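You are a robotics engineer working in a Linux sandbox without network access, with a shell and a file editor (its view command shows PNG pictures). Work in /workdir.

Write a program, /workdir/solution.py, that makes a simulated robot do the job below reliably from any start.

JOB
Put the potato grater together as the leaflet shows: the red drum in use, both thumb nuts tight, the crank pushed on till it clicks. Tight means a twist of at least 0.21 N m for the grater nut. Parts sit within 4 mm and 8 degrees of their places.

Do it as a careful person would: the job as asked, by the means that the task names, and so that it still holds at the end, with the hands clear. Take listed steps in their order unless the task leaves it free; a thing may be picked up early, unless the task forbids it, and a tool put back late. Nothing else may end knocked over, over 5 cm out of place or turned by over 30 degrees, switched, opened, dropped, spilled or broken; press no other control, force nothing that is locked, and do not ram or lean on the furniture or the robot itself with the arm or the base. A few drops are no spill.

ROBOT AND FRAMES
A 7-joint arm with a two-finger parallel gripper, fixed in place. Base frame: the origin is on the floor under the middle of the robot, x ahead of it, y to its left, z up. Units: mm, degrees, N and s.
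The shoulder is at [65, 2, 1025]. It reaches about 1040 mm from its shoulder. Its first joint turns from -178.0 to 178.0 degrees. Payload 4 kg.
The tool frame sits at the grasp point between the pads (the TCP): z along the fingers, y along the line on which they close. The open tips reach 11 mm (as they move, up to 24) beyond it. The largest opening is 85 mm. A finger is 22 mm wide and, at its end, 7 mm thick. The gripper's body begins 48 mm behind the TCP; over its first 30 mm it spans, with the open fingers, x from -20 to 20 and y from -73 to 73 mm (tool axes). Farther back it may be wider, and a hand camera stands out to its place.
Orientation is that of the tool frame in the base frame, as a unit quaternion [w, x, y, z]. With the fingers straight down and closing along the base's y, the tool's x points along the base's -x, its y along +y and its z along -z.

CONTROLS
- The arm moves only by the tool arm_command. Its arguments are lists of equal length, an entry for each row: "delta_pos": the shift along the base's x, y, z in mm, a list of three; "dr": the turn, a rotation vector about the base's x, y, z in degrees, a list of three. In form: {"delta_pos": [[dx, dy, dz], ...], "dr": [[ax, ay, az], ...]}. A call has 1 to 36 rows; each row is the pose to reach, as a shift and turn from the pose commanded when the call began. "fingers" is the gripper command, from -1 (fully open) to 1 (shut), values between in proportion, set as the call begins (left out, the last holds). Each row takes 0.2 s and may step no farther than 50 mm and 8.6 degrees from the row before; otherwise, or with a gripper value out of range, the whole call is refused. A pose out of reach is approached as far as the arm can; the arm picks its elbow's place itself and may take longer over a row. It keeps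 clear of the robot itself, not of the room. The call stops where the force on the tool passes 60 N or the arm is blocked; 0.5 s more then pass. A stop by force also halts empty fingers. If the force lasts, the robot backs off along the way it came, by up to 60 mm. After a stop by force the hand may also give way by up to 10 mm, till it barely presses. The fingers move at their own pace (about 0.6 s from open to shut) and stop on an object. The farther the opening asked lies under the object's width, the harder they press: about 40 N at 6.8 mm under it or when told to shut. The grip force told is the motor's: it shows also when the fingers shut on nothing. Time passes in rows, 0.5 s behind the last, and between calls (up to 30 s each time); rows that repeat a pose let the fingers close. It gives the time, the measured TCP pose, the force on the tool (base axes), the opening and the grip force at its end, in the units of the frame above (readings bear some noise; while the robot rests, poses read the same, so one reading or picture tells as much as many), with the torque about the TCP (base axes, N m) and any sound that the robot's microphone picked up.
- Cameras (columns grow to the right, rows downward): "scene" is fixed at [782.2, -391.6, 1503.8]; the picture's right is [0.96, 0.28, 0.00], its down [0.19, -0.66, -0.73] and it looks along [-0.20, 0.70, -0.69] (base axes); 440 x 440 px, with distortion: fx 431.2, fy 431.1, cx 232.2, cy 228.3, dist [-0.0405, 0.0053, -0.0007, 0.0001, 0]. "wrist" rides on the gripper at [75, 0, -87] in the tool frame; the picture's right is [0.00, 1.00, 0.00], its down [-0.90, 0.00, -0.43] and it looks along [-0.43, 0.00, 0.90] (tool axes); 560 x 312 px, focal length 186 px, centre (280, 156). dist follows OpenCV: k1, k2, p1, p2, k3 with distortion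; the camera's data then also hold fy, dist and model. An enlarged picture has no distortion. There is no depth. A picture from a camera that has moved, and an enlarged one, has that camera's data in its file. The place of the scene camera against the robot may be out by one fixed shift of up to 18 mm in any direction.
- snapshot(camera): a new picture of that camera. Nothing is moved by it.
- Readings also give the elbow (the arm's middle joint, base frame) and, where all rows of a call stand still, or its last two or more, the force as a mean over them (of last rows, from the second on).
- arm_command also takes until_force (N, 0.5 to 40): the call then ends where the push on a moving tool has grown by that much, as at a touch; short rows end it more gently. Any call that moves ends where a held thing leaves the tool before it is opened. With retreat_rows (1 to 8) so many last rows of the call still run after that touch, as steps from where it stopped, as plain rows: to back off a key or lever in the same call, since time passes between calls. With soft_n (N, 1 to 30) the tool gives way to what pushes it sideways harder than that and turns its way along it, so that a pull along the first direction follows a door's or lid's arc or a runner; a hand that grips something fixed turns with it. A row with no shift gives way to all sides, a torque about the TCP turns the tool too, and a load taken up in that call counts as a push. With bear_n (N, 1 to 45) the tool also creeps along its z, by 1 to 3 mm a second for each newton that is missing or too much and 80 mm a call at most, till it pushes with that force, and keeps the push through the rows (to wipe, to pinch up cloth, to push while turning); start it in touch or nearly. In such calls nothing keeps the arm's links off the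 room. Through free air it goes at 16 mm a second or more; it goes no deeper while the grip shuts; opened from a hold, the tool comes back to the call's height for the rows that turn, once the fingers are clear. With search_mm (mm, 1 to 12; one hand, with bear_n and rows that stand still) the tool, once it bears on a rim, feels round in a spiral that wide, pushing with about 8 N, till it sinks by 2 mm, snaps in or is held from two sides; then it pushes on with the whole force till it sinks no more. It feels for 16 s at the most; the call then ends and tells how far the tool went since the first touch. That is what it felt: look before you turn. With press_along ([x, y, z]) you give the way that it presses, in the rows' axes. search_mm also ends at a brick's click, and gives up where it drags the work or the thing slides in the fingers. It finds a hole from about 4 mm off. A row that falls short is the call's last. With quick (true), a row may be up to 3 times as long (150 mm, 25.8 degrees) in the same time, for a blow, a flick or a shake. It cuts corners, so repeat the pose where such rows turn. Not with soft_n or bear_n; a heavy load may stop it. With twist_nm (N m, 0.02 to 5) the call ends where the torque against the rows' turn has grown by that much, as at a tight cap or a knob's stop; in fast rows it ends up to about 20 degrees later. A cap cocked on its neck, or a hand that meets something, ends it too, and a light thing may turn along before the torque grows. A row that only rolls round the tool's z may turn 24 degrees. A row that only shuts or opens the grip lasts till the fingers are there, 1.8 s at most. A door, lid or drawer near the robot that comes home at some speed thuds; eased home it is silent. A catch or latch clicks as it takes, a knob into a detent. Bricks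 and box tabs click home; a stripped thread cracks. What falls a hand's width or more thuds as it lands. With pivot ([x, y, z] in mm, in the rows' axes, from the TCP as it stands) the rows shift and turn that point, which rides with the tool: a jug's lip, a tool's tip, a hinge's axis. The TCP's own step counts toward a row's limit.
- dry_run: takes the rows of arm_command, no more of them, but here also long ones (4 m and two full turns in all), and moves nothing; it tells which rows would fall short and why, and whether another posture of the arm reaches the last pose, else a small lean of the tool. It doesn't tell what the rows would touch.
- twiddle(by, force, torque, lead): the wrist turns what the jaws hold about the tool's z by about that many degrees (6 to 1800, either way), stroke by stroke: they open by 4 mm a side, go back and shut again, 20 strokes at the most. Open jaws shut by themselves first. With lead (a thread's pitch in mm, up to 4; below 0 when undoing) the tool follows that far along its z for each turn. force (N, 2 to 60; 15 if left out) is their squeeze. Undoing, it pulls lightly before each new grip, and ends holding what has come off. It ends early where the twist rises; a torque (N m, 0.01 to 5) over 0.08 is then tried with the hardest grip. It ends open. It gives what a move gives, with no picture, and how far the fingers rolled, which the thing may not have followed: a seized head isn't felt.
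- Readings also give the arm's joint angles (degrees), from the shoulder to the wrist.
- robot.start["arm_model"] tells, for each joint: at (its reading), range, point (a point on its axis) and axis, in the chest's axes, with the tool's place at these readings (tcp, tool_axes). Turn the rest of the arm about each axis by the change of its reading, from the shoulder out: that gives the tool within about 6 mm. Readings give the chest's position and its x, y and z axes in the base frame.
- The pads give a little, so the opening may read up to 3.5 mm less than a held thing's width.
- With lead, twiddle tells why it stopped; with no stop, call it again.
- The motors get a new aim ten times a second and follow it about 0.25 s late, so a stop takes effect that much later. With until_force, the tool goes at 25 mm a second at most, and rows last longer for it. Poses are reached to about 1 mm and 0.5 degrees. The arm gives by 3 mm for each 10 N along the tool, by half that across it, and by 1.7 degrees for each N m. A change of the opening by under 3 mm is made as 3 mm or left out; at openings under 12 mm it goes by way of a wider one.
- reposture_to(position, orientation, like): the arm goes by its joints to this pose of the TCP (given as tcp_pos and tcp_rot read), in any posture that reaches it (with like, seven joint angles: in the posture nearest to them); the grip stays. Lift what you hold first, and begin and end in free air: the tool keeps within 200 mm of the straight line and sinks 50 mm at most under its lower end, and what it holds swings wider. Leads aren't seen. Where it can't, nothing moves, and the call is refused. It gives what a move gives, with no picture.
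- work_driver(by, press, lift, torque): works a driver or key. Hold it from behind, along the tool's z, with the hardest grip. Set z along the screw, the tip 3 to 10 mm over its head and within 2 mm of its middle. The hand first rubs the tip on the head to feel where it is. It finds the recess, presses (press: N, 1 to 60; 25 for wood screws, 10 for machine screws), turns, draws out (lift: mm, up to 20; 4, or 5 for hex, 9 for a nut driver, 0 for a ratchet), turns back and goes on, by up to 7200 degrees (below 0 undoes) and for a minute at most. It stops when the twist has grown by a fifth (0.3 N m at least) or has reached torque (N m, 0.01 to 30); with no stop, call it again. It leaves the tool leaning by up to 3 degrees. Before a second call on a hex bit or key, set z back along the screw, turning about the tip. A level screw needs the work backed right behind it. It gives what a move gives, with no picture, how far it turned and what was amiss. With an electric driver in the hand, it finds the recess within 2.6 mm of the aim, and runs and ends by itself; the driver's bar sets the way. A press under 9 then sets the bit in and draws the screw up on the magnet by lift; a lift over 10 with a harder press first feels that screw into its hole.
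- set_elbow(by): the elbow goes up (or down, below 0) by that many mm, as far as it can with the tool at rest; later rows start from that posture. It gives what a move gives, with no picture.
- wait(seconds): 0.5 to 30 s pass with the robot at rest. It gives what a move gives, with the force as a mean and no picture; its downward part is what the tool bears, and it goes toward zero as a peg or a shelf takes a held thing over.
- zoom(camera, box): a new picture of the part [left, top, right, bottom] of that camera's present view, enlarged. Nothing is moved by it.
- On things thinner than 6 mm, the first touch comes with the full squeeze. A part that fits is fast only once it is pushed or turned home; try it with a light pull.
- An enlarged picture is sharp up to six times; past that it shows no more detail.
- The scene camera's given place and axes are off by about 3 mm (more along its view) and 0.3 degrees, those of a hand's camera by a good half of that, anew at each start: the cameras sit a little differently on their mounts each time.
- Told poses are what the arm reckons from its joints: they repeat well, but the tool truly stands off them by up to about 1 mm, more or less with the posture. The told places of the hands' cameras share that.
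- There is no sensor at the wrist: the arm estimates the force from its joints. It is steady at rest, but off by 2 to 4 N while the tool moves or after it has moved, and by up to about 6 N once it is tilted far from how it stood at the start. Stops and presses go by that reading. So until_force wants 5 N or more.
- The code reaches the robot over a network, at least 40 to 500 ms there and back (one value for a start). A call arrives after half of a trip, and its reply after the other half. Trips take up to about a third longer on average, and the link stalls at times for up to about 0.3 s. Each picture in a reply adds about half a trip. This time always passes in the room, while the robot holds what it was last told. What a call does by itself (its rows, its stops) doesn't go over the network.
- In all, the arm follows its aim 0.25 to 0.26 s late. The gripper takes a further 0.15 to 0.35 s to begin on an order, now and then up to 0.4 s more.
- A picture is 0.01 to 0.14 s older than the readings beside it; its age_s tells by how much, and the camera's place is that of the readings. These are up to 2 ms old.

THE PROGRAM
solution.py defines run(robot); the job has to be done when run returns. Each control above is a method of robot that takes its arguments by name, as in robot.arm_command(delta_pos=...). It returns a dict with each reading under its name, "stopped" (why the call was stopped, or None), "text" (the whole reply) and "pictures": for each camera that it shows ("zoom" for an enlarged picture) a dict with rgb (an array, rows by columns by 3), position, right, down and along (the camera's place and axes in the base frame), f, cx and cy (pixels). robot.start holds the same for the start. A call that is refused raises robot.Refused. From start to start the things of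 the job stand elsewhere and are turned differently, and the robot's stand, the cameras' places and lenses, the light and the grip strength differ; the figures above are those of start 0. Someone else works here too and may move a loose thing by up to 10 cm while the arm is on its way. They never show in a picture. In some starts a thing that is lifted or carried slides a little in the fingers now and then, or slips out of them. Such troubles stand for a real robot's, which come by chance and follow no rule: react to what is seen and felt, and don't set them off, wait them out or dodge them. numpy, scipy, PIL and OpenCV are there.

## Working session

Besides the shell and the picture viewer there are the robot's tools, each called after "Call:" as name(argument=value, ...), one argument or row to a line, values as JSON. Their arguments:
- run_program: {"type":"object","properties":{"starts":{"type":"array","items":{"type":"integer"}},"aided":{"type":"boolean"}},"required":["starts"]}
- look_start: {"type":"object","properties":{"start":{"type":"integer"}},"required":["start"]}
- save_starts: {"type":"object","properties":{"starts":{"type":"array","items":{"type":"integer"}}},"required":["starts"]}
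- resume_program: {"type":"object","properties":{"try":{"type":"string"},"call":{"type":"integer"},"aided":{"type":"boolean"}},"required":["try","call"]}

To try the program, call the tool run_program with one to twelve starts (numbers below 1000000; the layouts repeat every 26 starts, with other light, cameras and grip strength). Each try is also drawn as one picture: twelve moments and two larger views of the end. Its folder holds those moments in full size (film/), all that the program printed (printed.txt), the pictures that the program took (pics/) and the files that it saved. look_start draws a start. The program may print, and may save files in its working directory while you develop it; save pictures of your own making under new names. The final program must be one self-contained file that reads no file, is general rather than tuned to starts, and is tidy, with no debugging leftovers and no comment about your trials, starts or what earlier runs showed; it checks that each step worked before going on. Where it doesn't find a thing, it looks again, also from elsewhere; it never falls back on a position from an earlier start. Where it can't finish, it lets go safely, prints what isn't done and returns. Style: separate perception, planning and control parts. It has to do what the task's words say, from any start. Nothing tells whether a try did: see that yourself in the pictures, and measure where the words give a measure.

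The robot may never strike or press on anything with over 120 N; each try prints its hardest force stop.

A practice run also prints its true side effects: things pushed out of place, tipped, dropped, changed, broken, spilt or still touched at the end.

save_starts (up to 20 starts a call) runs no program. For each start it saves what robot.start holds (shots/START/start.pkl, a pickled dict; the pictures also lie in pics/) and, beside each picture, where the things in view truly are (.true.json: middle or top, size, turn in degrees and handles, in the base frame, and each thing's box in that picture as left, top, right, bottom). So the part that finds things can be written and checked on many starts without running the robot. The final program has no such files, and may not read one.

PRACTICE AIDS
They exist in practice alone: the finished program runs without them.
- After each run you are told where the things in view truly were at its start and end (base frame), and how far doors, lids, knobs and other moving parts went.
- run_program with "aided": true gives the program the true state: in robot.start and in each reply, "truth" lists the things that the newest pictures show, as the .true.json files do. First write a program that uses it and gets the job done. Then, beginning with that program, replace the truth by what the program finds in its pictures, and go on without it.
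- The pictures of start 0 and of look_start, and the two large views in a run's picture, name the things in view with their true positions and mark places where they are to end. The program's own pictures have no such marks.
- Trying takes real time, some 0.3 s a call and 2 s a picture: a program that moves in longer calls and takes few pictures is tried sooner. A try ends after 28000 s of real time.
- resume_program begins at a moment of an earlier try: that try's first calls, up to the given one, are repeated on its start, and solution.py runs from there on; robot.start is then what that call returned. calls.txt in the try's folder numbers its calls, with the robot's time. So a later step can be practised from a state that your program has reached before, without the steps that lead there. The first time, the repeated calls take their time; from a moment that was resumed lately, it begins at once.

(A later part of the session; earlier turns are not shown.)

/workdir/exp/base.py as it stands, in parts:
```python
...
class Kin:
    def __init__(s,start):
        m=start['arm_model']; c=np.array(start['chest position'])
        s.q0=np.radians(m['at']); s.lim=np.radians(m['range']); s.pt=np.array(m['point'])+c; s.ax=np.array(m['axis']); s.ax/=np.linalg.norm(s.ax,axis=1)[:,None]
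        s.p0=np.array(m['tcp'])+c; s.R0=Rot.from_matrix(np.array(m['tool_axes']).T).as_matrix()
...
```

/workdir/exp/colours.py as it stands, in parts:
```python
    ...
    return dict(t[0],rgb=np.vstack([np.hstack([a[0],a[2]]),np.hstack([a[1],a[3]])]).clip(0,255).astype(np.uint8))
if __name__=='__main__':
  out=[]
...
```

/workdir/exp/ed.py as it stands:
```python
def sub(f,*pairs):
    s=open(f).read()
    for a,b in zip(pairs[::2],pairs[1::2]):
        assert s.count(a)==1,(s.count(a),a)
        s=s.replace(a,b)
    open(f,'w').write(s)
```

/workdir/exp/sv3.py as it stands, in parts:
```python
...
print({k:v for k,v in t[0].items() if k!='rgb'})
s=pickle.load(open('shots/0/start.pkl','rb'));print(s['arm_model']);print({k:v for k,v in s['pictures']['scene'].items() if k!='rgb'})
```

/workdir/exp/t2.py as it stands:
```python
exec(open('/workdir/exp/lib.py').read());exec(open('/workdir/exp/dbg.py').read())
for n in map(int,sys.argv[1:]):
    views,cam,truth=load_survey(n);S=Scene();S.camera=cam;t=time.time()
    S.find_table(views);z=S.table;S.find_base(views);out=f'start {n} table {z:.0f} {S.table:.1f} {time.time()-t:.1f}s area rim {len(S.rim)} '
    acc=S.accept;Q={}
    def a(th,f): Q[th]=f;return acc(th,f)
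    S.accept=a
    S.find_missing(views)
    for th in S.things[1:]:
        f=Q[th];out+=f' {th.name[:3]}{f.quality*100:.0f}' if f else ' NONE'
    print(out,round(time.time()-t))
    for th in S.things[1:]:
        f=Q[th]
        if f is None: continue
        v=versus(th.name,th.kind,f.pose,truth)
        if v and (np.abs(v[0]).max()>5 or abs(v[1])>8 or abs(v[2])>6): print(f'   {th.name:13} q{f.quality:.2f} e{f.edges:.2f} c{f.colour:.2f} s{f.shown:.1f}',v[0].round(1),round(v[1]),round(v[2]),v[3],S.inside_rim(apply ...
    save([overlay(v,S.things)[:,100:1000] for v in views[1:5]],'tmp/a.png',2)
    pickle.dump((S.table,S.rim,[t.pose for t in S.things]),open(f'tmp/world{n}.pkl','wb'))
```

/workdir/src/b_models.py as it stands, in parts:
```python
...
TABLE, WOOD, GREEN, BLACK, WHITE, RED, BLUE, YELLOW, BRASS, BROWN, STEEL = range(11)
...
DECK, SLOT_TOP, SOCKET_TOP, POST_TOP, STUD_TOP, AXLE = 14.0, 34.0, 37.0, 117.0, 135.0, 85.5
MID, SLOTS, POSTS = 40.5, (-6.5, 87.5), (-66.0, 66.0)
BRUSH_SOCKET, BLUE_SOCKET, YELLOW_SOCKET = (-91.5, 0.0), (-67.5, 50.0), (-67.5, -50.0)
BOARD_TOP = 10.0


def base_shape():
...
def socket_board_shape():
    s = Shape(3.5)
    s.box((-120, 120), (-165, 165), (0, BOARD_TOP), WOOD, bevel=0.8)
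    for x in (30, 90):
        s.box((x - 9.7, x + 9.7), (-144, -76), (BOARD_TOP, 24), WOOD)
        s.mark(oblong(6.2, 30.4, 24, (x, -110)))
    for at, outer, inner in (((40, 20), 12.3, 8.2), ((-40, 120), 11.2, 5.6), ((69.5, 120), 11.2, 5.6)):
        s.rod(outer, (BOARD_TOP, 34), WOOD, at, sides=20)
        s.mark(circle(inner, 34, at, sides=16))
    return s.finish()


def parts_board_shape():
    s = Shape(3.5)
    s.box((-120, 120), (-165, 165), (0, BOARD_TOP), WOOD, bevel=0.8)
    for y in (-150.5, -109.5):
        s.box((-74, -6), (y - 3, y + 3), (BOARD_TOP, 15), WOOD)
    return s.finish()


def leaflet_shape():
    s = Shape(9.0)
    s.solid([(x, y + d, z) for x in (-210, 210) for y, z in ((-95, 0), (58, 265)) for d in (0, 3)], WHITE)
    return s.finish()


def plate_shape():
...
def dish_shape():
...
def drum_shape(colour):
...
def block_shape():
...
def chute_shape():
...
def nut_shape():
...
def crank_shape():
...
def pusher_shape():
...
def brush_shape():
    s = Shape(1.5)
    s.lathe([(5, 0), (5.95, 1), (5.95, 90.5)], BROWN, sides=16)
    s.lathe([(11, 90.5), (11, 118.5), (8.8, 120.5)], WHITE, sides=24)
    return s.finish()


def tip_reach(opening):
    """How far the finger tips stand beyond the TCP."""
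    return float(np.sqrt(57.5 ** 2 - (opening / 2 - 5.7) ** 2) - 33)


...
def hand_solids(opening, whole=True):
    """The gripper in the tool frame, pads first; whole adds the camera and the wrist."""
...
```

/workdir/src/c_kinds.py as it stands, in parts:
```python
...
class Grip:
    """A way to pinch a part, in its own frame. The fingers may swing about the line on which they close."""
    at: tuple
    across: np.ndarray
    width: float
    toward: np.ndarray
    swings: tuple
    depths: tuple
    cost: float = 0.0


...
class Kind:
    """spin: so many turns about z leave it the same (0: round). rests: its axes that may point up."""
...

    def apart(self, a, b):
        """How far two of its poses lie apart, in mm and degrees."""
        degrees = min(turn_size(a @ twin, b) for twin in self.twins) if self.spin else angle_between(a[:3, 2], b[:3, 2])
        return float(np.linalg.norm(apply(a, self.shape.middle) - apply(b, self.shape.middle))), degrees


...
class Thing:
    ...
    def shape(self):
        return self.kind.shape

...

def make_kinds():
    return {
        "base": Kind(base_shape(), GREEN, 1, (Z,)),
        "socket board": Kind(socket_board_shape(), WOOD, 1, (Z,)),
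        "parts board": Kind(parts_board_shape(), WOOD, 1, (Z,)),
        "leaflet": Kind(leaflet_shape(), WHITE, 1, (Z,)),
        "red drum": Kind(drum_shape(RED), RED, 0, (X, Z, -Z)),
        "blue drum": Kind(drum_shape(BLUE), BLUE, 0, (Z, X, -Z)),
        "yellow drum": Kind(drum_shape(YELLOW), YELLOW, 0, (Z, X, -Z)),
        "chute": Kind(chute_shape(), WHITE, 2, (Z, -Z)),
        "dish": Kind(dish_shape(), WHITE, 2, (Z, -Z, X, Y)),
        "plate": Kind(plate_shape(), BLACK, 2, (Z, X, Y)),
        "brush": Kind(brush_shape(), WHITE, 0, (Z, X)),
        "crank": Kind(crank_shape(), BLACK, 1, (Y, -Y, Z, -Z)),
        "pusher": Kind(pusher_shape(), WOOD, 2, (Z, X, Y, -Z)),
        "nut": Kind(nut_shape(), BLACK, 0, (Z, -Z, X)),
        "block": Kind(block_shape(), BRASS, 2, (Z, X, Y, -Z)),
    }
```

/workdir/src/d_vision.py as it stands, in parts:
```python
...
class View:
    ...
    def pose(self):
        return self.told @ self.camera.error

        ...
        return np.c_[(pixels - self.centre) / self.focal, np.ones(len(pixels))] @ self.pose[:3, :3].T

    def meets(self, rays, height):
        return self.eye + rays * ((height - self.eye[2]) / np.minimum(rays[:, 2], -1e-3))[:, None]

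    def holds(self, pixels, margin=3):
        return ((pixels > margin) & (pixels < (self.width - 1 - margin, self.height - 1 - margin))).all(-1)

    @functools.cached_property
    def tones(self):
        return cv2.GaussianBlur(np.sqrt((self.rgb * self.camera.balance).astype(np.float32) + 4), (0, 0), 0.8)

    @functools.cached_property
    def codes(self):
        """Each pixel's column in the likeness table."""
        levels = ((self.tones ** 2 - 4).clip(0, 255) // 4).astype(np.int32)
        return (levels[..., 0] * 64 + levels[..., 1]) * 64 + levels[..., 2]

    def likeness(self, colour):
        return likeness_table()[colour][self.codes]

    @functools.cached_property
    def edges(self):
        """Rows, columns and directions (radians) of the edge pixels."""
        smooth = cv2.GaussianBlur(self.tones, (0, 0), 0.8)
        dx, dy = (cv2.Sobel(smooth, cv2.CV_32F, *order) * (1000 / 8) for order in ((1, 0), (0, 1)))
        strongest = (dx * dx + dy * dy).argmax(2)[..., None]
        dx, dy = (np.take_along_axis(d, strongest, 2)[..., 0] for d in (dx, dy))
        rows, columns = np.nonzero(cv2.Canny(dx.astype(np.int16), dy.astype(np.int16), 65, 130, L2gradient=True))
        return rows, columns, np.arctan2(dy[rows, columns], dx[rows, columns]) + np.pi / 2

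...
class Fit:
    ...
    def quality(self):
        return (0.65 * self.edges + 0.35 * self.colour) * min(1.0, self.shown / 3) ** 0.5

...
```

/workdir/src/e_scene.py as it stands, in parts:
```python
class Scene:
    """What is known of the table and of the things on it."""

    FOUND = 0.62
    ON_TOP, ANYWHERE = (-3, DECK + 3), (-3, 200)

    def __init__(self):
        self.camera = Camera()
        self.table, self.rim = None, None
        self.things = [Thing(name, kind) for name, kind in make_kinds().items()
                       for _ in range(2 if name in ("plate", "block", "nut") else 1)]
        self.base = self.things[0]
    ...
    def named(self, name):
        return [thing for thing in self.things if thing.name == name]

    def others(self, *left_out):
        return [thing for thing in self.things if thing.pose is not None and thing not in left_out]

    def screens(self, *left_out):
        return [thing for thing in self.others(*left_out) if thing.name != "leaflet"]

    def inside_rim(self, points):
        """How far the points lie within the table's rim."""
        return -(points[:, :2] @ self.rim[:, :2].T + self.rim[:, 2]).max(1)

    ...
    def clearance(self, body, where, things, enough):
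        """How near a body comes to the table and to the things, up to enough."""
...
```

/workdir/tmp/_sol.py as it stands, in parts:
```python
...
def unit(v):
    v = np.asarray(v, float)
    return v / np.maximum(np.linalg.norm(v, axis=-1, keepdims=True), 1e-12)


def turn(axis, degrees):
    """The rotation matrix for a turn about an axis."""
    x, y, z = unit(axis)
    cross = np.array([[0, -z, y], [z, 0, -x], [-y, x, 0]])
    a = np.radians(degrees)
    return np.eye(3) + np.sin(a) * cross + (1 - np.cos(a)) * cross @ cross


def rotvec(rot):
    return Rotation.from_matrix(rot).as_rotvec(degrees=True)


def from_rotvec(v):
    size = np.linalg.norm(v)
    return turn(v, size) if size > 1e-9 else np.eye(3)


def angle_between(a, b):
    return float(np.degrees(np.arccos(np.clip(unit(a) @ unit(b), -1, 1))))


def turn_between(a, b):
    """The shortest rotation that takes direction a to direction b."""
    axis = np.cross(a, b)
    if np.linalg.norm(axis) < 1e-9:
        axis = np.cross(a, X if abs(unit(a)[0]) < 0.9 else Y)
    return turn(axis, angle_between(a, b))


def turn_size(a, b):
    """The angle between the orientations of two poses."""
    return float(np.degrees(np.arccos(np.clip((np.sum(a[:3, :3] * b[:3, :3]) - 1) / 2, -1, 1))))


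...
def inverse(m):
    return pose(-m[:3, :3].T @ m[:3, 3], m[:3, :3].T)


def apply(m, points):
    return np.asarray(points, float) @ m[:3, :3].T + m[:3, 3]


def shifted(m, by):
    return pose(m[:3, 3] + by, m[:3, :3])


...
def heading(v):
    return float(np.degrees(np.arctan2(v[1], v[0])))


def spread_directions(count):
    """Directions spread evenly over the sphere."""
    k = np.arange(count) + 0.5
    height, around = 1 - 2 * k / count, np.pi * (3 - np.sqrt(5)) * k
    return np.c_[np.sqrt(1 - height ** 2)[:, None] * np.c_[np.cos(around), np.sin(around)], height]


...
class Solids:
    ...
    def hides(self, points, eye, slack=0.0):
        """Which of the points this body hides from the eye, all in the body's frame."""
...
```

```bash
cd /workdir && python3 - <<'EOF'
exec(open('exp/ed.py').read())
sub('src/e_scene.py','FOUND = 0.62','FOUND = 0.56')
sub('src/d_vision.py','min(1.0, self.shown / 3) ** 0.5','min(1.0, self.shown / 2) ** 0.5')
s=open('src/c_kinds.py').read()
s=s[:s.index('def make_kinds')]
s=s.replace('''    """A way to pinch a part, in its own frame. The fingers may swing about the line on which they close."""
    at: tuple
    across: np.ndarray
    width: float
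    toward: np.ndarray
    swings: tuple
    depths: tuple
    cost: float = 0.0
''','''    """A way to pinch a part, in its own frame. The fingers point toward, or swing by up to so many degrees
    about the line across which they close; their tips go past the point by one of the depths, the first best."""
    at: tuple
    across: np.ndarray
    width: float
    toward: np.ndarray
    swing: float
    depths: tuple
    cost: float = 0.0


@dataclass(eq=False)
class Hold:
    """The tool's pose in a part's frame, and the part's width between the pads."""
    tool: np.ndarray
    width: float
    cost: float
''')
s=s.replace('''    def apart(self''','''    @functools.cached_property
    def holds(self):
        """All ways to hold it in which only the pads touch it."""
        holds = []
        for grip in self.grips:
            swings = [swing for swing in range(-180, 180, 15) if abs(swing) <= grip.swing]
            for swing, side, (rank, depth) in itertools.product(swings, (1, -1), enumerate(grip.depths)):
                z, y = turn(grip.across, swing) @ grip.toward, side * unit(grip.across)
                tool = pose(grip.at + z * (depth - tip_reach(grip.width)), np.c_[np.cross(y, z), y, z])
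                gaps = hand_solids(round(grip.width)).gaps(apply(inverse(tool), self.shape.wire))
                if gaps[:, 2:].min() > 2 and gaps[:, :2].min() > -1.5:
                    holds.append(Hold(tool, grip.width, grip.cost + rank))
        return holds

    def apart(self''')
s+='''def make_kinds():
    drum = (Grip((0, 0, 58), Y, 54, X, 60, (10,)), Grip((0, 0, 40), Y, 54, X, 45, (10,), 0.5),
            Grip((0, 0, 76), Y, 54, X, 60, (10,), 0.5), Grip((0, 0, 86), Y, 54.4, -Z, 30, (11,)),
            Grip((0, 0, 110), Y, 10, -Z, 30, (10,), 3))
    chute = (Grip((0, 0, 36), X, 60, -Z, 45, (9,)), Grip((0, 0, 36), Y, 48, -Z, 45, (9,)),
             Grip((0, 0, 24), X, 60, Z, 45, (0,), 4))
    dish = (Grip((28.4, 43.4, 22), X + Y, 11.7, -Z, 15, (7,)), Grip((28.4, -43.4, 22), X - Y, 11.7, -Z, 15, (7,)),
            Grip((0, 30, 17), X, 69, -Z, 180, (4,), 2), Grip((0, 0, 17), X, 69, -Z, 30, (6,), 1))
    plate = (Grip((0, 0, 60), X, 8, -Z, 45, (10,)), Grip((0, 0, 54), Y, 56, -Z, 60, (8, -8), 1.5))
    brush = (Grip((0, 0, 105), Y, 22, -Z, 60, (9, 0)), Grip((0, 0, 70), Y, 12, X, 60, (4,), 2))
    crank = (Grip((26, 0, 17.35), Z, 5.3, Y, 180, (7, 2)), Grip((52, 0, 39), X, 22, Y, 180, (7,), 4),
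             Grip((26, 0, 17.35), Y, 13, -Z, 180, (4,), 4))
    pusher = tuple(Grip((0, 0, 69), turn(Z, a) @ X, 29.7, -Z, 60, (9, 2)) for a in range(0, 180, 30)) + (
        Grip((0, 0, 25), X, 52.2, Z, 120, (8,), 2), Grip((0, 0, 25), Y, 40, Z, 120, (8,), 2))
    nut = (Grip((0, 0, 11.5), Y, 27.7, -Z, 180, (6, 3, 0)),)
    block = (Grip((0, 0, 16), Y, 24, -Z, 180, (6, 2)), Grip((4, 0, 17), Y, 24, -Z, 90, (2.5, 0), 0.5),
             Grip((0, 0, 16), X, 18, -Z, 180, (6, 2)), Grip((0, 0, 12.5), Z, 25, X, 180, (5, 1), 0.5))
    return {
        "base": Kind(base_shape(), GREEN, 1, (Z,)),
        "socket board": Kind(socket_board_shape(), WOOD, 1, (Z,)),
        "parts board": Kind(parts_board_shape(), WOOD, 1, (Z,)),
        "leaflet": Kind(leaflet_shape(), WHITE, 1, (Z,)),
        "red drum": Kind(drum_shape(RED), RED, 0, (X, Z, -Z), drum),
        "blue drum": Kind(drum_shape(BLUE), BLUE, 0, (Z, X, -Z), drum),
        "yellow drum": Kind(drum_shape(YELLOW), YELLOW, 0, (Z, X, -Z), drum),
        "chute": Kind(chute_shape(), WHITE, 2, (Z, -Z), chute),
        "dish": Kind(dish_shape(), WHITE, 2, (Z, -Z, Y, X), dish),
        "plate": Kind(plate_shape(), BLACK, 2, (Z, X, Y), plate),
        "brush": Kind(brush_shape(), WHITE, 0, (Z, X), brush),
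        "crank": Kind(crank_shape(), BLACK, 1, (Y, -Y, Z, -Z), crank),
        "pusher": Kind(pusher_shape(), WOOD, 2, (Z, X, Y, -Z), pusher),
        "nut": Kind(nut_shape(), BLACK, 0, (Z, -Z, X), nut),
        "block": Kind(block_shape(), BRASS, 2, (Z, X, Y, -Z), block),
    }


@dataclass(eq=False)
class Seat:
    """A place for a part: its pose, the way in which it goes in, and how far before the end it may first touch."""
    name: str
    pose: np.ndarray
    engage: float = 0.0
    way: tuple = (0, 0, -1)

    def on(self, carrier):
        return Seat(self.name, carrier @ self.pose, self.engage, carrier[:3, :3] @ self.way)


LYING = np.c_[-Z, Y, X]

# The leaflet's steps, in the frame of the base.
SEATS = (
    *(Seat("plate", pose((x, 0, DECK)), 20) for x in SLOTS),
    Seat("dish", pose((MID, 0, DECK)), 20),
    Seat("red drum", pose((MID - 58, 0, AXLE), LYING), 22),
    *(Seat("block", pose((x, 0, 91)), 12) for x in SLOTS),
    Seat("chute", pose((MID, 0, POST_TOP)), 18),
    *(Seat("nut", pose((MID, y, POST_TOP + 4.2)), 14) for y in POSTS),
    Seat("crank", pose((MID + 64, 0, AXLE), LYING), 14, (-1, 0, 0)),
    Seat("pusher", pose((MID, 0, POST_TOP + 2)), 46),
    Seat("brush", pose((*BRUSH_SOCKET, DECK)), 23),
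    Seat("blue drum", pose((*BLUE_SOCKET, SOCKET_TOP - 22)), 22),
    Seat("yellow drum", pose((*YELLOW_SOCKET, SOCKET_TOP - 22)), 22),
)
'''
open('src/c_kinds.py','w').write(s)
EOF
cat > src/f_plan.py <<'EOF'
# ======================================================================================
# Planning
# ======================================================================================

DOWN = np.diag([-1.0, 1.0, -1.0])


def ramp(value, fine, limit):
    """0 while a value is fine, 1 at its limit, and without end beyond."""
    share = np.maximum((value - fine) / (limit - fine), 0)
    return np.where(share > 1, np.inf, share ** 2)


class Kinematics:
    """The arm with its elbow up. A posture lists azimuth, shoulder, elbow and the three wrist angles."""

    def __init__(self, start):
        model = start["arm_model"]
        points = np.array(model["point"], float)
        self.shoulder = np.r_[points[0, :2], points[1, 2]] + start["chest position"]
        self.upper, self.fore, self.hand = (np.linalg.norm(a - b) for a, b in (
            (points[1], points[3]), (points[3], points[5]), (points[5], model["tcp"])))
        self.longest = self.upper + self.fore - 9

    def polar(self, point):
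        return float(np.linalg.norm(point[:2] - self.shoulder[:2])), heading(point - self.shoulder)

    def postures(self, tools):
        """The postures for some tool poses, and the wrist's distances from the shoulder."""
        wrist = tools[:, :3, 3] - self.hand * tools[:, :3, 2] - self.shoulder
        reach = np.linalg.norm(wrist, axis=1)
        azimuth = np.arctan2(wrist[:, 1], wrist[:, 0])
        elbow = np.arccos(np.clip((reach ** 2 - self.upper ** 2 - self.fore ** 2) / (2 * self.upper * self.fore), -1, 1))
        shoulder = np.arccos(wrist[:, 2] / reach) - np.arctan2(self.fore * np.sin(elbow), self.upper + self.fore * np.cos(elbow))
        forearm = Rotation.from_euler("ZY", np.c_[azimuth, shoulder + elbow]).as_matrix()
        rest = forearm.transpose(0, 2, 1) @ tools[:, :3, :3]
        return np.degrees(np.c_[azimuth, shoulder, elbow, np.arctan2(rest[:, 1, 2], rest[:, 0, 2]),
                                np.arccos(rest[:, 2, 2].clip(-1, 1)), np.arctan2(-rest[:, 2, 1], rest[:, 2, 0])]), reach

    def posture(self, tool):
        return self.postures(tool[None])[0][0]

    def tool(self, posture):
        azimuth, shoulder, elbow, twist, bend, roll = posture
        upper = turn(Z, azimuth) @ turn(Y, shoulder)
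        fore = upper @ turn(Y, elbow)
        hand = fore @ turn(Z, twist) @ turn(Y, bend) @ turn(Z, roll + 180)
        return pose(self.shoulder + self.upper * upper[:, 2] + self.fore * fore[:, 2] + self.hand * hand[:, 2], hand)

    def joints(self, tool):
        """The readings of the seven joints in that posture."""
        azimuth, shoulder, elbow, twist, bend, roll = self.posture(tool)
        return [azimuth, shoulder, 0.0, elbow, -twist, bend, -roll]

    def strain(self, tools):
        """How awkward some tool poses are: 0 if easy, without end if out of reach."""
        postures, reach = self.postures(tools)
        _, _, elbow, twist, bend, roll = postures.T
        return (3 * ramp(reach, self.longest - 30, self.longest) + 3 * ramp(elbow, 130, 141) + 3 * ramp(-bend, -28, -10)
                + 2 * ramp(bend, 95, 111) + 2 * ramp(abs(twist), 50, 115) + 3 * ramp(abs(roll), 105, 155))

    def within_reach(self, tool):
        """The pose, moved on the level towards or away from the shoulder if the arm needs that."""
        wrist = tool[:3, 3] - self.hand * tool[:3, 2] - self.shoulder
        out = np.linalg.norm(wrist[:2])
        most = np.sqrt(max((self.longest - 4) ** 2 - wrist[2] ** 2, 0))
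        return shifted(tool, np.r_[wrist[:2], 0] * (np.clip(out, 270, most) / out - 1))


def blend(a, b, share):
    return pose(a[:3, 3] + share * (b[:3, 3] - a[:3, 3]), from_rotvec(share * rotvec(b[:3, :3] @ a[:3, :3].T)) @ a[:3, :3])


def straight(a, b, mm, degrees=8.0):
    """Evenly spaced poses from just after a to b."""
    count = int(np.ceil(max(np.linalg.norm(b[:3, 3] - a[:3, 3]) / mm, turn_size(a, b) / degrees, 1e-6)))
    return [blend(a, b, (k + 1) / count) for k in range(count)]


@dataclass(eq=False)
class Move:
    """Taking a thing at one tool pose, with the fingers opened so far, and putting it in a seat."""
    pick: np.ndarray
    opening: float
    hold: Hold
    seat: Seat
    goal: np.ndarray
    cost: float


class Planner:
    BACK_OFF = 45.0
    RELEASE = 8.0

    def __init__(self, scene, kinematics):
        self.scene, self.kinematics = scene, kinematics

    def ease(self, tools, lean_cost):
        """The cost of some poses for taking or putting, before looking at what is in the way."""
        lean = np.degrees(np.arccos(np.clip(-tools[:, 2, 2], -1, 1)))
        backed = tools.copy()
        backed[:, :3, 3] -= self.BACK_OFF * tools[:, :3, 2]
        return (self.kinematics.strain(tools) + 0.3 * self.kinematics.strain(backed)
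                + lean_cost * ramp(lean, 0, 66))

    def hand_room(self, tool, opening, things, backs=(0.0,), way=None):
        way = tool[:3, 2] if way is None else way
        room = 7.0
        for back in backs:
            room = self.scene.clearance(hand_solids(round(opening)), shifted(tool, -back * way), things, room)
            if room < 1:
                break
        return room

    @staticmethod
    def squeeze_cost(room):
        return float(4 * ramp(-room, -7, -1.2))

    def pick_cost(self, thing, tool, hold, things):
        """The cost of what is near the hand as it comes, closes and lifts, and the opening to come with."""
        room = self.hand_room(tool, hold.width, things, (0, 15, 35), -Z)
        best = (np.inf, None)
        for extra, cost in ((18, 0.0), (12, 0.6), (8, 1.5)) if room > 1.2 else ():
            opening = min(max(hold.width + extra, 16), 85)
            if self.hand_room(tool, opening, [thing], (0, 12, 25)) > 1.2:
                near = min(room, self.hand_room(tool, opening, things, (0, 12, 25, self.BACK_OFF)))
                best = min(best, (cost + self.squeeze_cost(near), opening), key=lambda option: option[0])
                if near >= room:
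                    break
        return best

    def put_cost(self, tool, hold, seat, things):
        room = self.hand_room(tool, hold.width, things, (0, 12, 25, 50), np.asarray(seat.way))
        if room > 1.2:
            room = min(room, self.hand_room(tool, hold.width + self.RELEASE, things, (0, 12, 25, self.BACK_OFF)) + 1)
        return self.squeeze_cost(room)

    def goals(self, kind, seat):
        """The poses that count as being in a seat."""
        if seat.name == "crank":
            return [(seat.pose @ pose(rot=turn(Z, a)), abs(a) / 90) for a in range(-90, 91, 15)]
        return [(seat.pose @ twin, 0.0) for twin in kind.twins]

    def direct(self, thing, seat, start=None, limit=np.inf, ignored=(), picks=None):
        """The cheapest way to take a thing and put it in a seat in one go, if it costs less than the limit."""
        kind, start = thing.kind, thing.pose if start is None else start
        things, picks = self.scene.others(thing, *ignored), {} if picks is None else picks
        stand_in = Thing(thing.name, kind, start)
        holds = [hold for hold in kind.holds if self.suits(hold, seat)]
        tools = np.array([hold.tool for hold in holds])
        goals, extras = zip(*self.goals(kind, seat))
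        takes = np.array([start @ twin for twin in kind.twins])[None] @ tools[:, None]
        puts = np.array(goals)[None] @ tools[:, None]
        take_ease = self.ease(takes.reshape(-1, 4, 4), 6).reshape(len(holds), -1)
        put_ease = self.ease(puts.reshape(-1, 4, 4), 10 if seat.engage else 6).reshape(len(holds), -1) + extras
        floor = take_ease.min(1) + put_ease.min(1) + [hold.cost for hold in holds]
        best = None
        for h in np.argsort(floor):
            if floor[h] >= limit:
                break
            hold = holds[h]
            if hold not in picks:
                picks[hold] = self.cheapest(take_ease[h], lambda k: self.pick_cost(stand_in, takes[h, k], hold, things))
            take_cost, take, opening = picks[hold]
            if hold.cost + take_cost + put_ease[h].min() >= limit:
                continue
            put_cost, put, _ = self.cheapest(put_ease[h], lambda k: (self.put_cost(puts[h, k], hold, seat, things), None))
            if hold.cost + take_cost + put_cost < limit:
                limit = hold.cost + take_cost + put_cost
                best = Move(takes[h, take], opening, hold, seat, goals[put], limit)
        return best

    @staticmethod
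    def cheapest(ease, further):
        """The least sum of a known cost and a further one that is worked out only where it may matter."""
        best = (np.inf, None, None)
        for k in np.argsort(ease):
            if ease[k] >= best[0] - 0.05:
                break
            cost, detail = further(k)
            if ease[k] + cost < best[0]:
                best = (ease[k] + cost, k, detail)
        return best

    @staticmethod
    def suits(hold, seat):
        """A nut is turned by the wrist, so the tool has to lie along its axis."""
        return seat.name != "nut" or hold.tool[2, 2] < -0.999

    def free_spots(self, thing, count):
        """Level places near the arm's easy reach with room to put a thing down."""
        scene, shoulder = self.scene, self.kinematics.shoulder
        grid = np.array([shoulder + turn(Z, azimuth) @ (out, 0, 0)
                         for out in range(380, 690, 15) for azimuth in np.arange(-180, 180, 1.5)])
        grid = grid[scene.inside_rim(grid) > 40]
        grid[:, 2], edge = scene.table, scene.inside_rim(grid) - 25
        for board in scene.others():
            if board.name.endswith("board") or board is scene.base:
                inside = (board.shape.high[:2] - np.abs(apply(inverse(board.pose), grid)[:, :2])).min(1)
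                grid[inside > 0, 2] += BOARD_TOP
                edge = np.minimum(edge, -inside if board is scene.base else np.abs(inside))
        points = np.vstack([apply(other.pose, np.vstack([other.shape.wire, other.shape.skin_at]))
                            for other in scene.others(thing)])
        away = cKDTree(points[points[:, 2] > scene.table + BOARD_TOP + 3, :2]).query(grid[:, :2])[0]
        merit = np.where(edge > 0.85 * thing.shape.radius + 4, np.minimum(away, 90 + 0.1 * away), 0)
        merit = merit - np.abs(np.linalg.norm(grid[:, :2] - shoulder[:2], axis=1) - 530) / 12
        spots = []
        while len(spots) < count and merit.max() > thing.shape.radius + 3:
            spots.append(grid[merit.argmax()])
            merit[np.linalg.norm(grid - spots[-1], axis=1) < 90] = 0
        return spots

    def stands(self, thing):
        """Seats in which a thing can be put by: a drum in a socket or in the cradle, others on a free spot."""
        if thing.name.endswith("drum"):
            seats = [Seat("socket", pose((*at, 12)), 22).on(board.pose)
                     for board in self.scene.named("socket board") if board.pose is not None for at in SPARE_SOCKETS]
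            seats += [Seat("cradle", pose(CRADLE, turn(Z, yaw) @ LYING) @ pose(-58 * Z)).on(board.pose)
                      for board in self.scene.named("parts board") if board.pose is not None for yaw in (0, 180)]
            loose = [other for other in self.scene.others(thing) if not other.name.endswith("board")]
            return [seat for seat in seats if self.scene.clearance(thing.shape, seat.pose, loose, 6) >= 6]
        seats = []
        for spot, up in itertools.product(self.free_spots(thing, 2), thing.kind.rests):
            if thing.name in ("plate", "brush") and up is not X:
                continue
            upright = turn_between(up, Z)
            steps = 1 if up[2] and not thing.kind.spin else 6 if up[2] and thing.kind.spin == 2 else 12
            for yaw in 30 * np.arange(steps):
                rot = turn(Z, yaw) @ upright
                middle = rot @ thing.shape.middle
                seats.append(Seat("spot", pose(spot - (*middle[:2], (thing.shape.corners @ rot[2]).min()), rot)))
        return seats

    def next_move(self, thing, seat):
        """The move that puts a thing in its seat, or else the one that puts it by for a better grip."""
        detour, picks = 7.0, {}
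        best = self.direct(thing, seat, picks=picks)
        total = best.cost if best else np.inf
        astray = angle_between(thing.pose[2, :3], seat.pose[2, :3])
        for stand in self.stands(thing) if total > detour + 1 else ():
            first = self.direct(thing, stand, limit=total - detour, picks=picks)
            if first is None:
                continue
            second = self.direct(thing, seat, start=stand.pose, limit=total - detour - first.cost)
            left = angle_between(stand.pose[2, :3], seat.pose[2, :3])
            rest = second.cost if second else 100 + left if left < astray - 30 else np.inf
            if first.cost + detour + rest < total:
                best, total = first, first.cost + detour + rest
        return best

    def room_along(self, tools, opening, held, enough):
        """The least room for the hand, and for what it holds, along some tool poses."""
        things = self.scene.others(held[0] if held else None)
        for tool in tools:
            enough = self.scene.clearance(hand_solids(round(opening)), tool, things, enough)
            if held:
                enough = self.scene.clearance(held[0].shape, tool @ held[1], things, enough)
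        return enough

    def swing(self, a, b):
        """Tool poses from a to b along which the joints turn evenly, at a pace that swells and fades."""
        first, last = self.kinematics.posture(a), self.kinematics.posture(b)
        shares = np.linspace(0, 1, 25)
        tools = [self.kinematics.tool(first + share * (last - first)) for share in shares]
        rows = np.cumsum([0] + [max(np.linalg.norm(p[:3, 3] - q[:3, 3]) / 42, turn_size(p, q) / 7.4, 1e-6)
                                for p, q in zip(tools, tools[1:])])
        paces = np.r_[0.4, np.ones(int(rows[-1])), 0.4]
        marks = np.interp(np.cumsum(paces) / paces.sum() * rows[-1], rows, shares)
        return [self.kinematics.tool(first + share * (last - first)) for share in marks[:-1]] + [b]

    def route(self, a, b, opening, held=None):
        """Tool poses from a to b: up, across and down, as low as leaves room. held: a thing and its pose in the tool."""
        ends = self.room_along([a, b], opening, held, 28)
        far = np.linalg.norm(a[:3, 3] - b[:3, 3]) > 60 or turn_size(a, b) > 20
        best = (-np.inf, None)
        for rise in (0, 25, 50, 80, 110, 145, 185, 230, 280):
            level = min(a[2, 3], b[2, 3]) + rise
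            over_a, over_b = (self.kinematics.within_reach(shifted(end, (level - end[2, 3]) * Z))
                              if level > end[2, 3] + 3 else end for end in (a, b))
            up = straight(a, over_a, 30) + [over_a] if over_a is not a else []
            down = [over_b] + straight(over_b, b, 30) if over_b is not b else []
            across = self.swing(over_a, over_b)
            between = [blend(p, q, 0.5) for p, q in zip([over_a] + across, across)]
            wanted = 28 if far else min(ends - 1, 12)
            merit = min(self.room_along(across[:-1] + between, opening, held, wanted) - wanted,
                        4 * (self.room_along(up + down, opening, held, 6) - min(ends - 1, 6)))
            if merit > best[0] + 2:
                best = (merit, up + across + down)
            if merit >= 0:
                return up + across + down
        return best[1]

    def viewpoints(self, mount, target, radius, start, opening, left_out=(), count=2):
        """Tool poses, fingers down, from which the camera sees a ball well and from different sides."""
        things = [thing for thing in self.scene.screens(*left_out) if not thing.name.endswith("board")]
        azimuth, distance = self.kinematics.polar(target)[1], max(215, 2.2 * radius)
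        tools, costs = [], []
        for yaw, ahead, aside, scale in itertools.product(range(-120, 121, 30), (22, 38), (-0.6, -0.3, 0, 0.3, 0.6), (1, 1.3, 1.7)):
            rot = turn(Z, azimuth + 180 + yaw) @ DOWN
            ray = unit((-np.sin(np.radians(ahead)), aside, np.cos(np.radians(ahead))))
            if ahead > 30 or abs(aside) < 0.1:
                tools.append(pose(target - rot @ (mount[:3, 3] + scale * distance * ray), rot))
                costs.append(5 * (scale - 1) + abs(aside))
        tools = np.array(tools)
        eyes = (tools @ mount)[:, :3, 3]
        postures = self.kinematics.postures(tools)[0]
        costs = np.array(costs) + self.kinematics.strain(tools)
        spots = target + 0.6 * radius * spread_directions(14) * (1, 1, 0.4)
        chosen, here = [], self.kinematics.posture(start)

        def hindrance(k):
            if self.room_along([tools[k]], opening, None, 35) < 35:
                return np.inf, None
            hidden = hand_solids(round(opening), False).hides(apply(inverse(tools[k]), spots), mount[:3, 3])
            for thing in things:
                back = inverse(thing.pose)
                hidden |= thing.shape.hides(apply(back, spots + 0.5 * radius * unit(eyes[k] - spots)), apply(back, eyes[k]))
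            return 6 * hidden.mean(), None

        for _ in range(count):
            travel = np.abs(postures - here).max(1) / 60
            k = self.cheapest(costs + travel, hindrance)[1]
            if k is None:
                break
            chosen.append(tools[k])
            here = postures[k]
            apart = np.degrees(np.arccos(np.clip(unit(eyes - target) @ unit(eyes[k] - target), -1, 1)))
            costs = costs + 8 * np.maximum(1 - apart / 42, 0)
        return chosen
EOF
python3 - <<'EOF'
exec(open('/workdir/exp/ed.py').read())
sub('/workdir/src/b_models.py','BOARD_TOP = 10.0\n','BOARD_TOP = 10.0\nSPARE_SOCKETS, CRADLE = ((-40.0, 120.0), (69.5, 120.0)), (-40.0, -130.0, 38.0)\n',
'(((40, 20), 12.3, 8.2), ((-40, 120), 11.2, 5.6), ((69.5, 120), 11.2, 5.6))','(((40, 20), 12.3, 8.2), (SPARE_SOCKETS[0], 11.2, 5.6), (SPARE_SOCKETS[1], 11.2, 5.6))')
EOF
cat > exp/t3.py <<'EOF'
exec(open('/workdir/exp/lib.py').read());exec(open('/workdir/exp/dbg.py').read())
def world(n):
    S=Scene();S.table,S.rim,P=pickle.load(open(f'tmp/world{n}.pkl','rb'))
    for t,p in zip(S.things,P):
        if p is not None: S.put(t,p)
    return S
if __name__=='__main__':
  for n in map(int,sys.argv[1:]):
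    S=world(n);K=Kinematics(pickle.load(open(f'shots/{n}/start.pkl','rb')));P=Planner(S,K);t0=time.time();out=f'{n}:'
    if len(sys.argv)==2: print({t.name:len(t.kind.holds) for t in S.things},apply(inverse(S.named('parts board')[0].pose),apply(S.named('red drum')[0].pose,58*Z)))
    for s0 in SEATS:
        seat=s0.on(S.base.pose);th=[t for t in S.named(s0.name) if t not in S.fitted.values()][0]
        if th.pose is None: out+=' MISSING';continue
        for k in range(3):
            t=time.time();m=P.next_move(th,seat)
            if m is None: out+=f' **{th.name} NONE**';break
            put=m.goal@m.hold.tool
            out+=f' {th.name[:3]}{"" if m.seat is seat else ">"+m.seat.name}({m.cost:.0f},{angle_between(m.pick[:3,2],-Z):.0f},{angle_between(put[:3,2],-Z):.0f})'+(f'[{time.time()-t:.0f}s]' if time.time()-t>3 else '')
            S.put(th,m.goal)
            if m.seat is seat: break
        S.put(th,seat.pose);S.fitted[s0]=th
    print(out,f'{time.time()-t0:.0f}s')
EOF
python3 exp/t2.py 2 11 >/dev/null; python3 exp/t3.py 0; (python3 exp/t3.py 1 2 3 4 5 6 > tmp/o1 2>&1 & python3 exp/t3.py 7 8 9 10 11 > tmp/o2 2>&1; wait); cat tmp/o1 tmp/o2
```

```text
{'base': 0, 'socket board': 0, 'parts board': 0, 'leaflet': 0, 'red drum': 60, 'blue drum': 60, 'yellow drum': 60, 'chute': 30, 'dish': 58, 'plate': 38, 'brush': 50, 'crank': 96, 'pusher': 264, 'nut': 144, 'block': 340} [ -40.11 -127.6    39.85]
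0: pla(0,0,0) pla(0,0,0) dis(1,1,0) red(1,14,15) blo>spot(1,5,0) blo(11,45,45) blo>spot(5,31,30) blo(3,0,0) chu(2,15,15) nut(0,1,0) nut>spot(9,43,45) nut(0,0,0) **crank NONE** pus(1,7,15) bru(0,2,0) blu(0,0,0) yel(0,1,0) 6s
1: pla(0,1,0) pla(0,0,0) dis(1,0,0) red(2,14,15) blo(3,2,0) blo(3,4,0) chu(1,15,15) nut>spot(8,2,45) nut(1,0,0) nut>spot(5,16,30) nut(1,0,0) cra(9,2,0) pus(0,1,0) bru(0,1,0) blu(0,0,0) yel(0,1,0) 4s
2: pla(2,0,0) pla(1,0,0) dis(2,1,0) red(1,15,15) blo(12,45,45) blo(3,1,0) chu(0,0,0) nut(0,1,0) nut>spot(2,11,15) nut(1,0,0) cra(5,1,0) pus(0,1,0) bru(0,5,0) blu(1,0,0) yel(14,32,60) 3s
3: pla(0,0,0) pla(0,0,0) dis(1,1,0) red(1,16,15) blo(3,7,0) blo(3,5,0) chu(0,2,0) nut>spot(8,12,45) nut(0,0,0) nut>spot(2,14,15) nut(0,0,0) cra(3,2,30) pus(0,0,0) bru(0,0,0) blu(0,0,0) yel>cradle(2,15,0) yel(12,45,45) 3s
4: pla(0,0,0) pla(0,0,0) dis(1,1,0) red(1,15,15) blo(3,1,0) **block NONE** chu(0,1,0) nut(2,1,0) nut>spot(4,27,30) nut(0,0,0) **crank NONE** pus(0,0,0) bru(0,1,0) blu(0,0,0) yel(10,59,30) 4s
5: pla(0,0,0) pla(0,0,0) dis(1,0,0) red(1,14,15) blo(3,1,0) blo(3,4,0) chu(0,0,0) nut>spot(10,24,45) nut(1,0,0) nut(0,4,0) cra(4,2,15) pus(0,1,0) bru(0,4,0) blu(0,1,0) yel(0,1,0) 2s
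6: pla(0,0,0) **plate NONE** dis(1,1,0) red(1,14,15) blo(4,2,15) blo(3,2,0) chu(1,15,15) nut(1,1,0) nut>spot(5,27,30) nut(1,0,0) cra(6,1,0) pus(0,1,0) bru(0,5,0) blu(1,15,15) **yellow drum NONE** 3s
7: pla(0,0,0) pla(0,0,0) dis(1,1,0) red(1,14,15) blo(3,1,0) blo(3,16,0) chu(1,15,15) nut>spot(1,13,15) nut(0,0,0) **nut NONE** cra(5,1,0) pus(0,4,0) bru(0,3,0) blu(0,0,0) yel(0,0,0) 2s
8: pla(0,0,0) pla(0,0,0) dis(1,0,0) red(1,15,15) blo(4,2,0) **block NONE** chu(1,15,15) nut>spot(3,16,15) nut(0,0,0) nut>spot(6,28,30) nut(1,0,0) cra(4,3,15) pus(0,0,0) bru(0,2,0) blu(0,0,0) yel(13,42,60) 3s
9: pla(2,0,0) pla(0,0,0) dis(1,0,0) red(1,16,15) blo>spot(2,11,30) blo(3,0,0) blo(3,4,0) chu(0,2,0) nut(0,2,0) nut>spot(2,9,15) nut(0,0,0) cra(3,3,30) pus(0,1,0) bru(0,1,0) blu(0,0,0) yel>socket(14,33,60) yel(0,0,0) 3s
10: pla(0,0,0) pla(0,0,0) dis(1,16,0) red(1,15,15) blo(3,2,0) blo(3,7,0) chu(0,0,0) nut>spot(2,14,15) nut(0,0,0) nut>spot(5,21,30) nut(0,0,0) cra(4,12,15) pus(0,1,0) bru(0,1,0) blu(0,0,0) yel(0,1,0) 3s
11: pla(0,0,0) pla(0,0,0) dis(1,2,0) red(1,17,15) **block NONE** blo(3,5,0) chu(0,0,0) nut>spot(2,14,15) nut(1,0,0) **nut NONE** cra(4,3,30) pus(0,2,0) bru(0,1,0) blu(4,49,0) yel(0,0,0) 4s
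```

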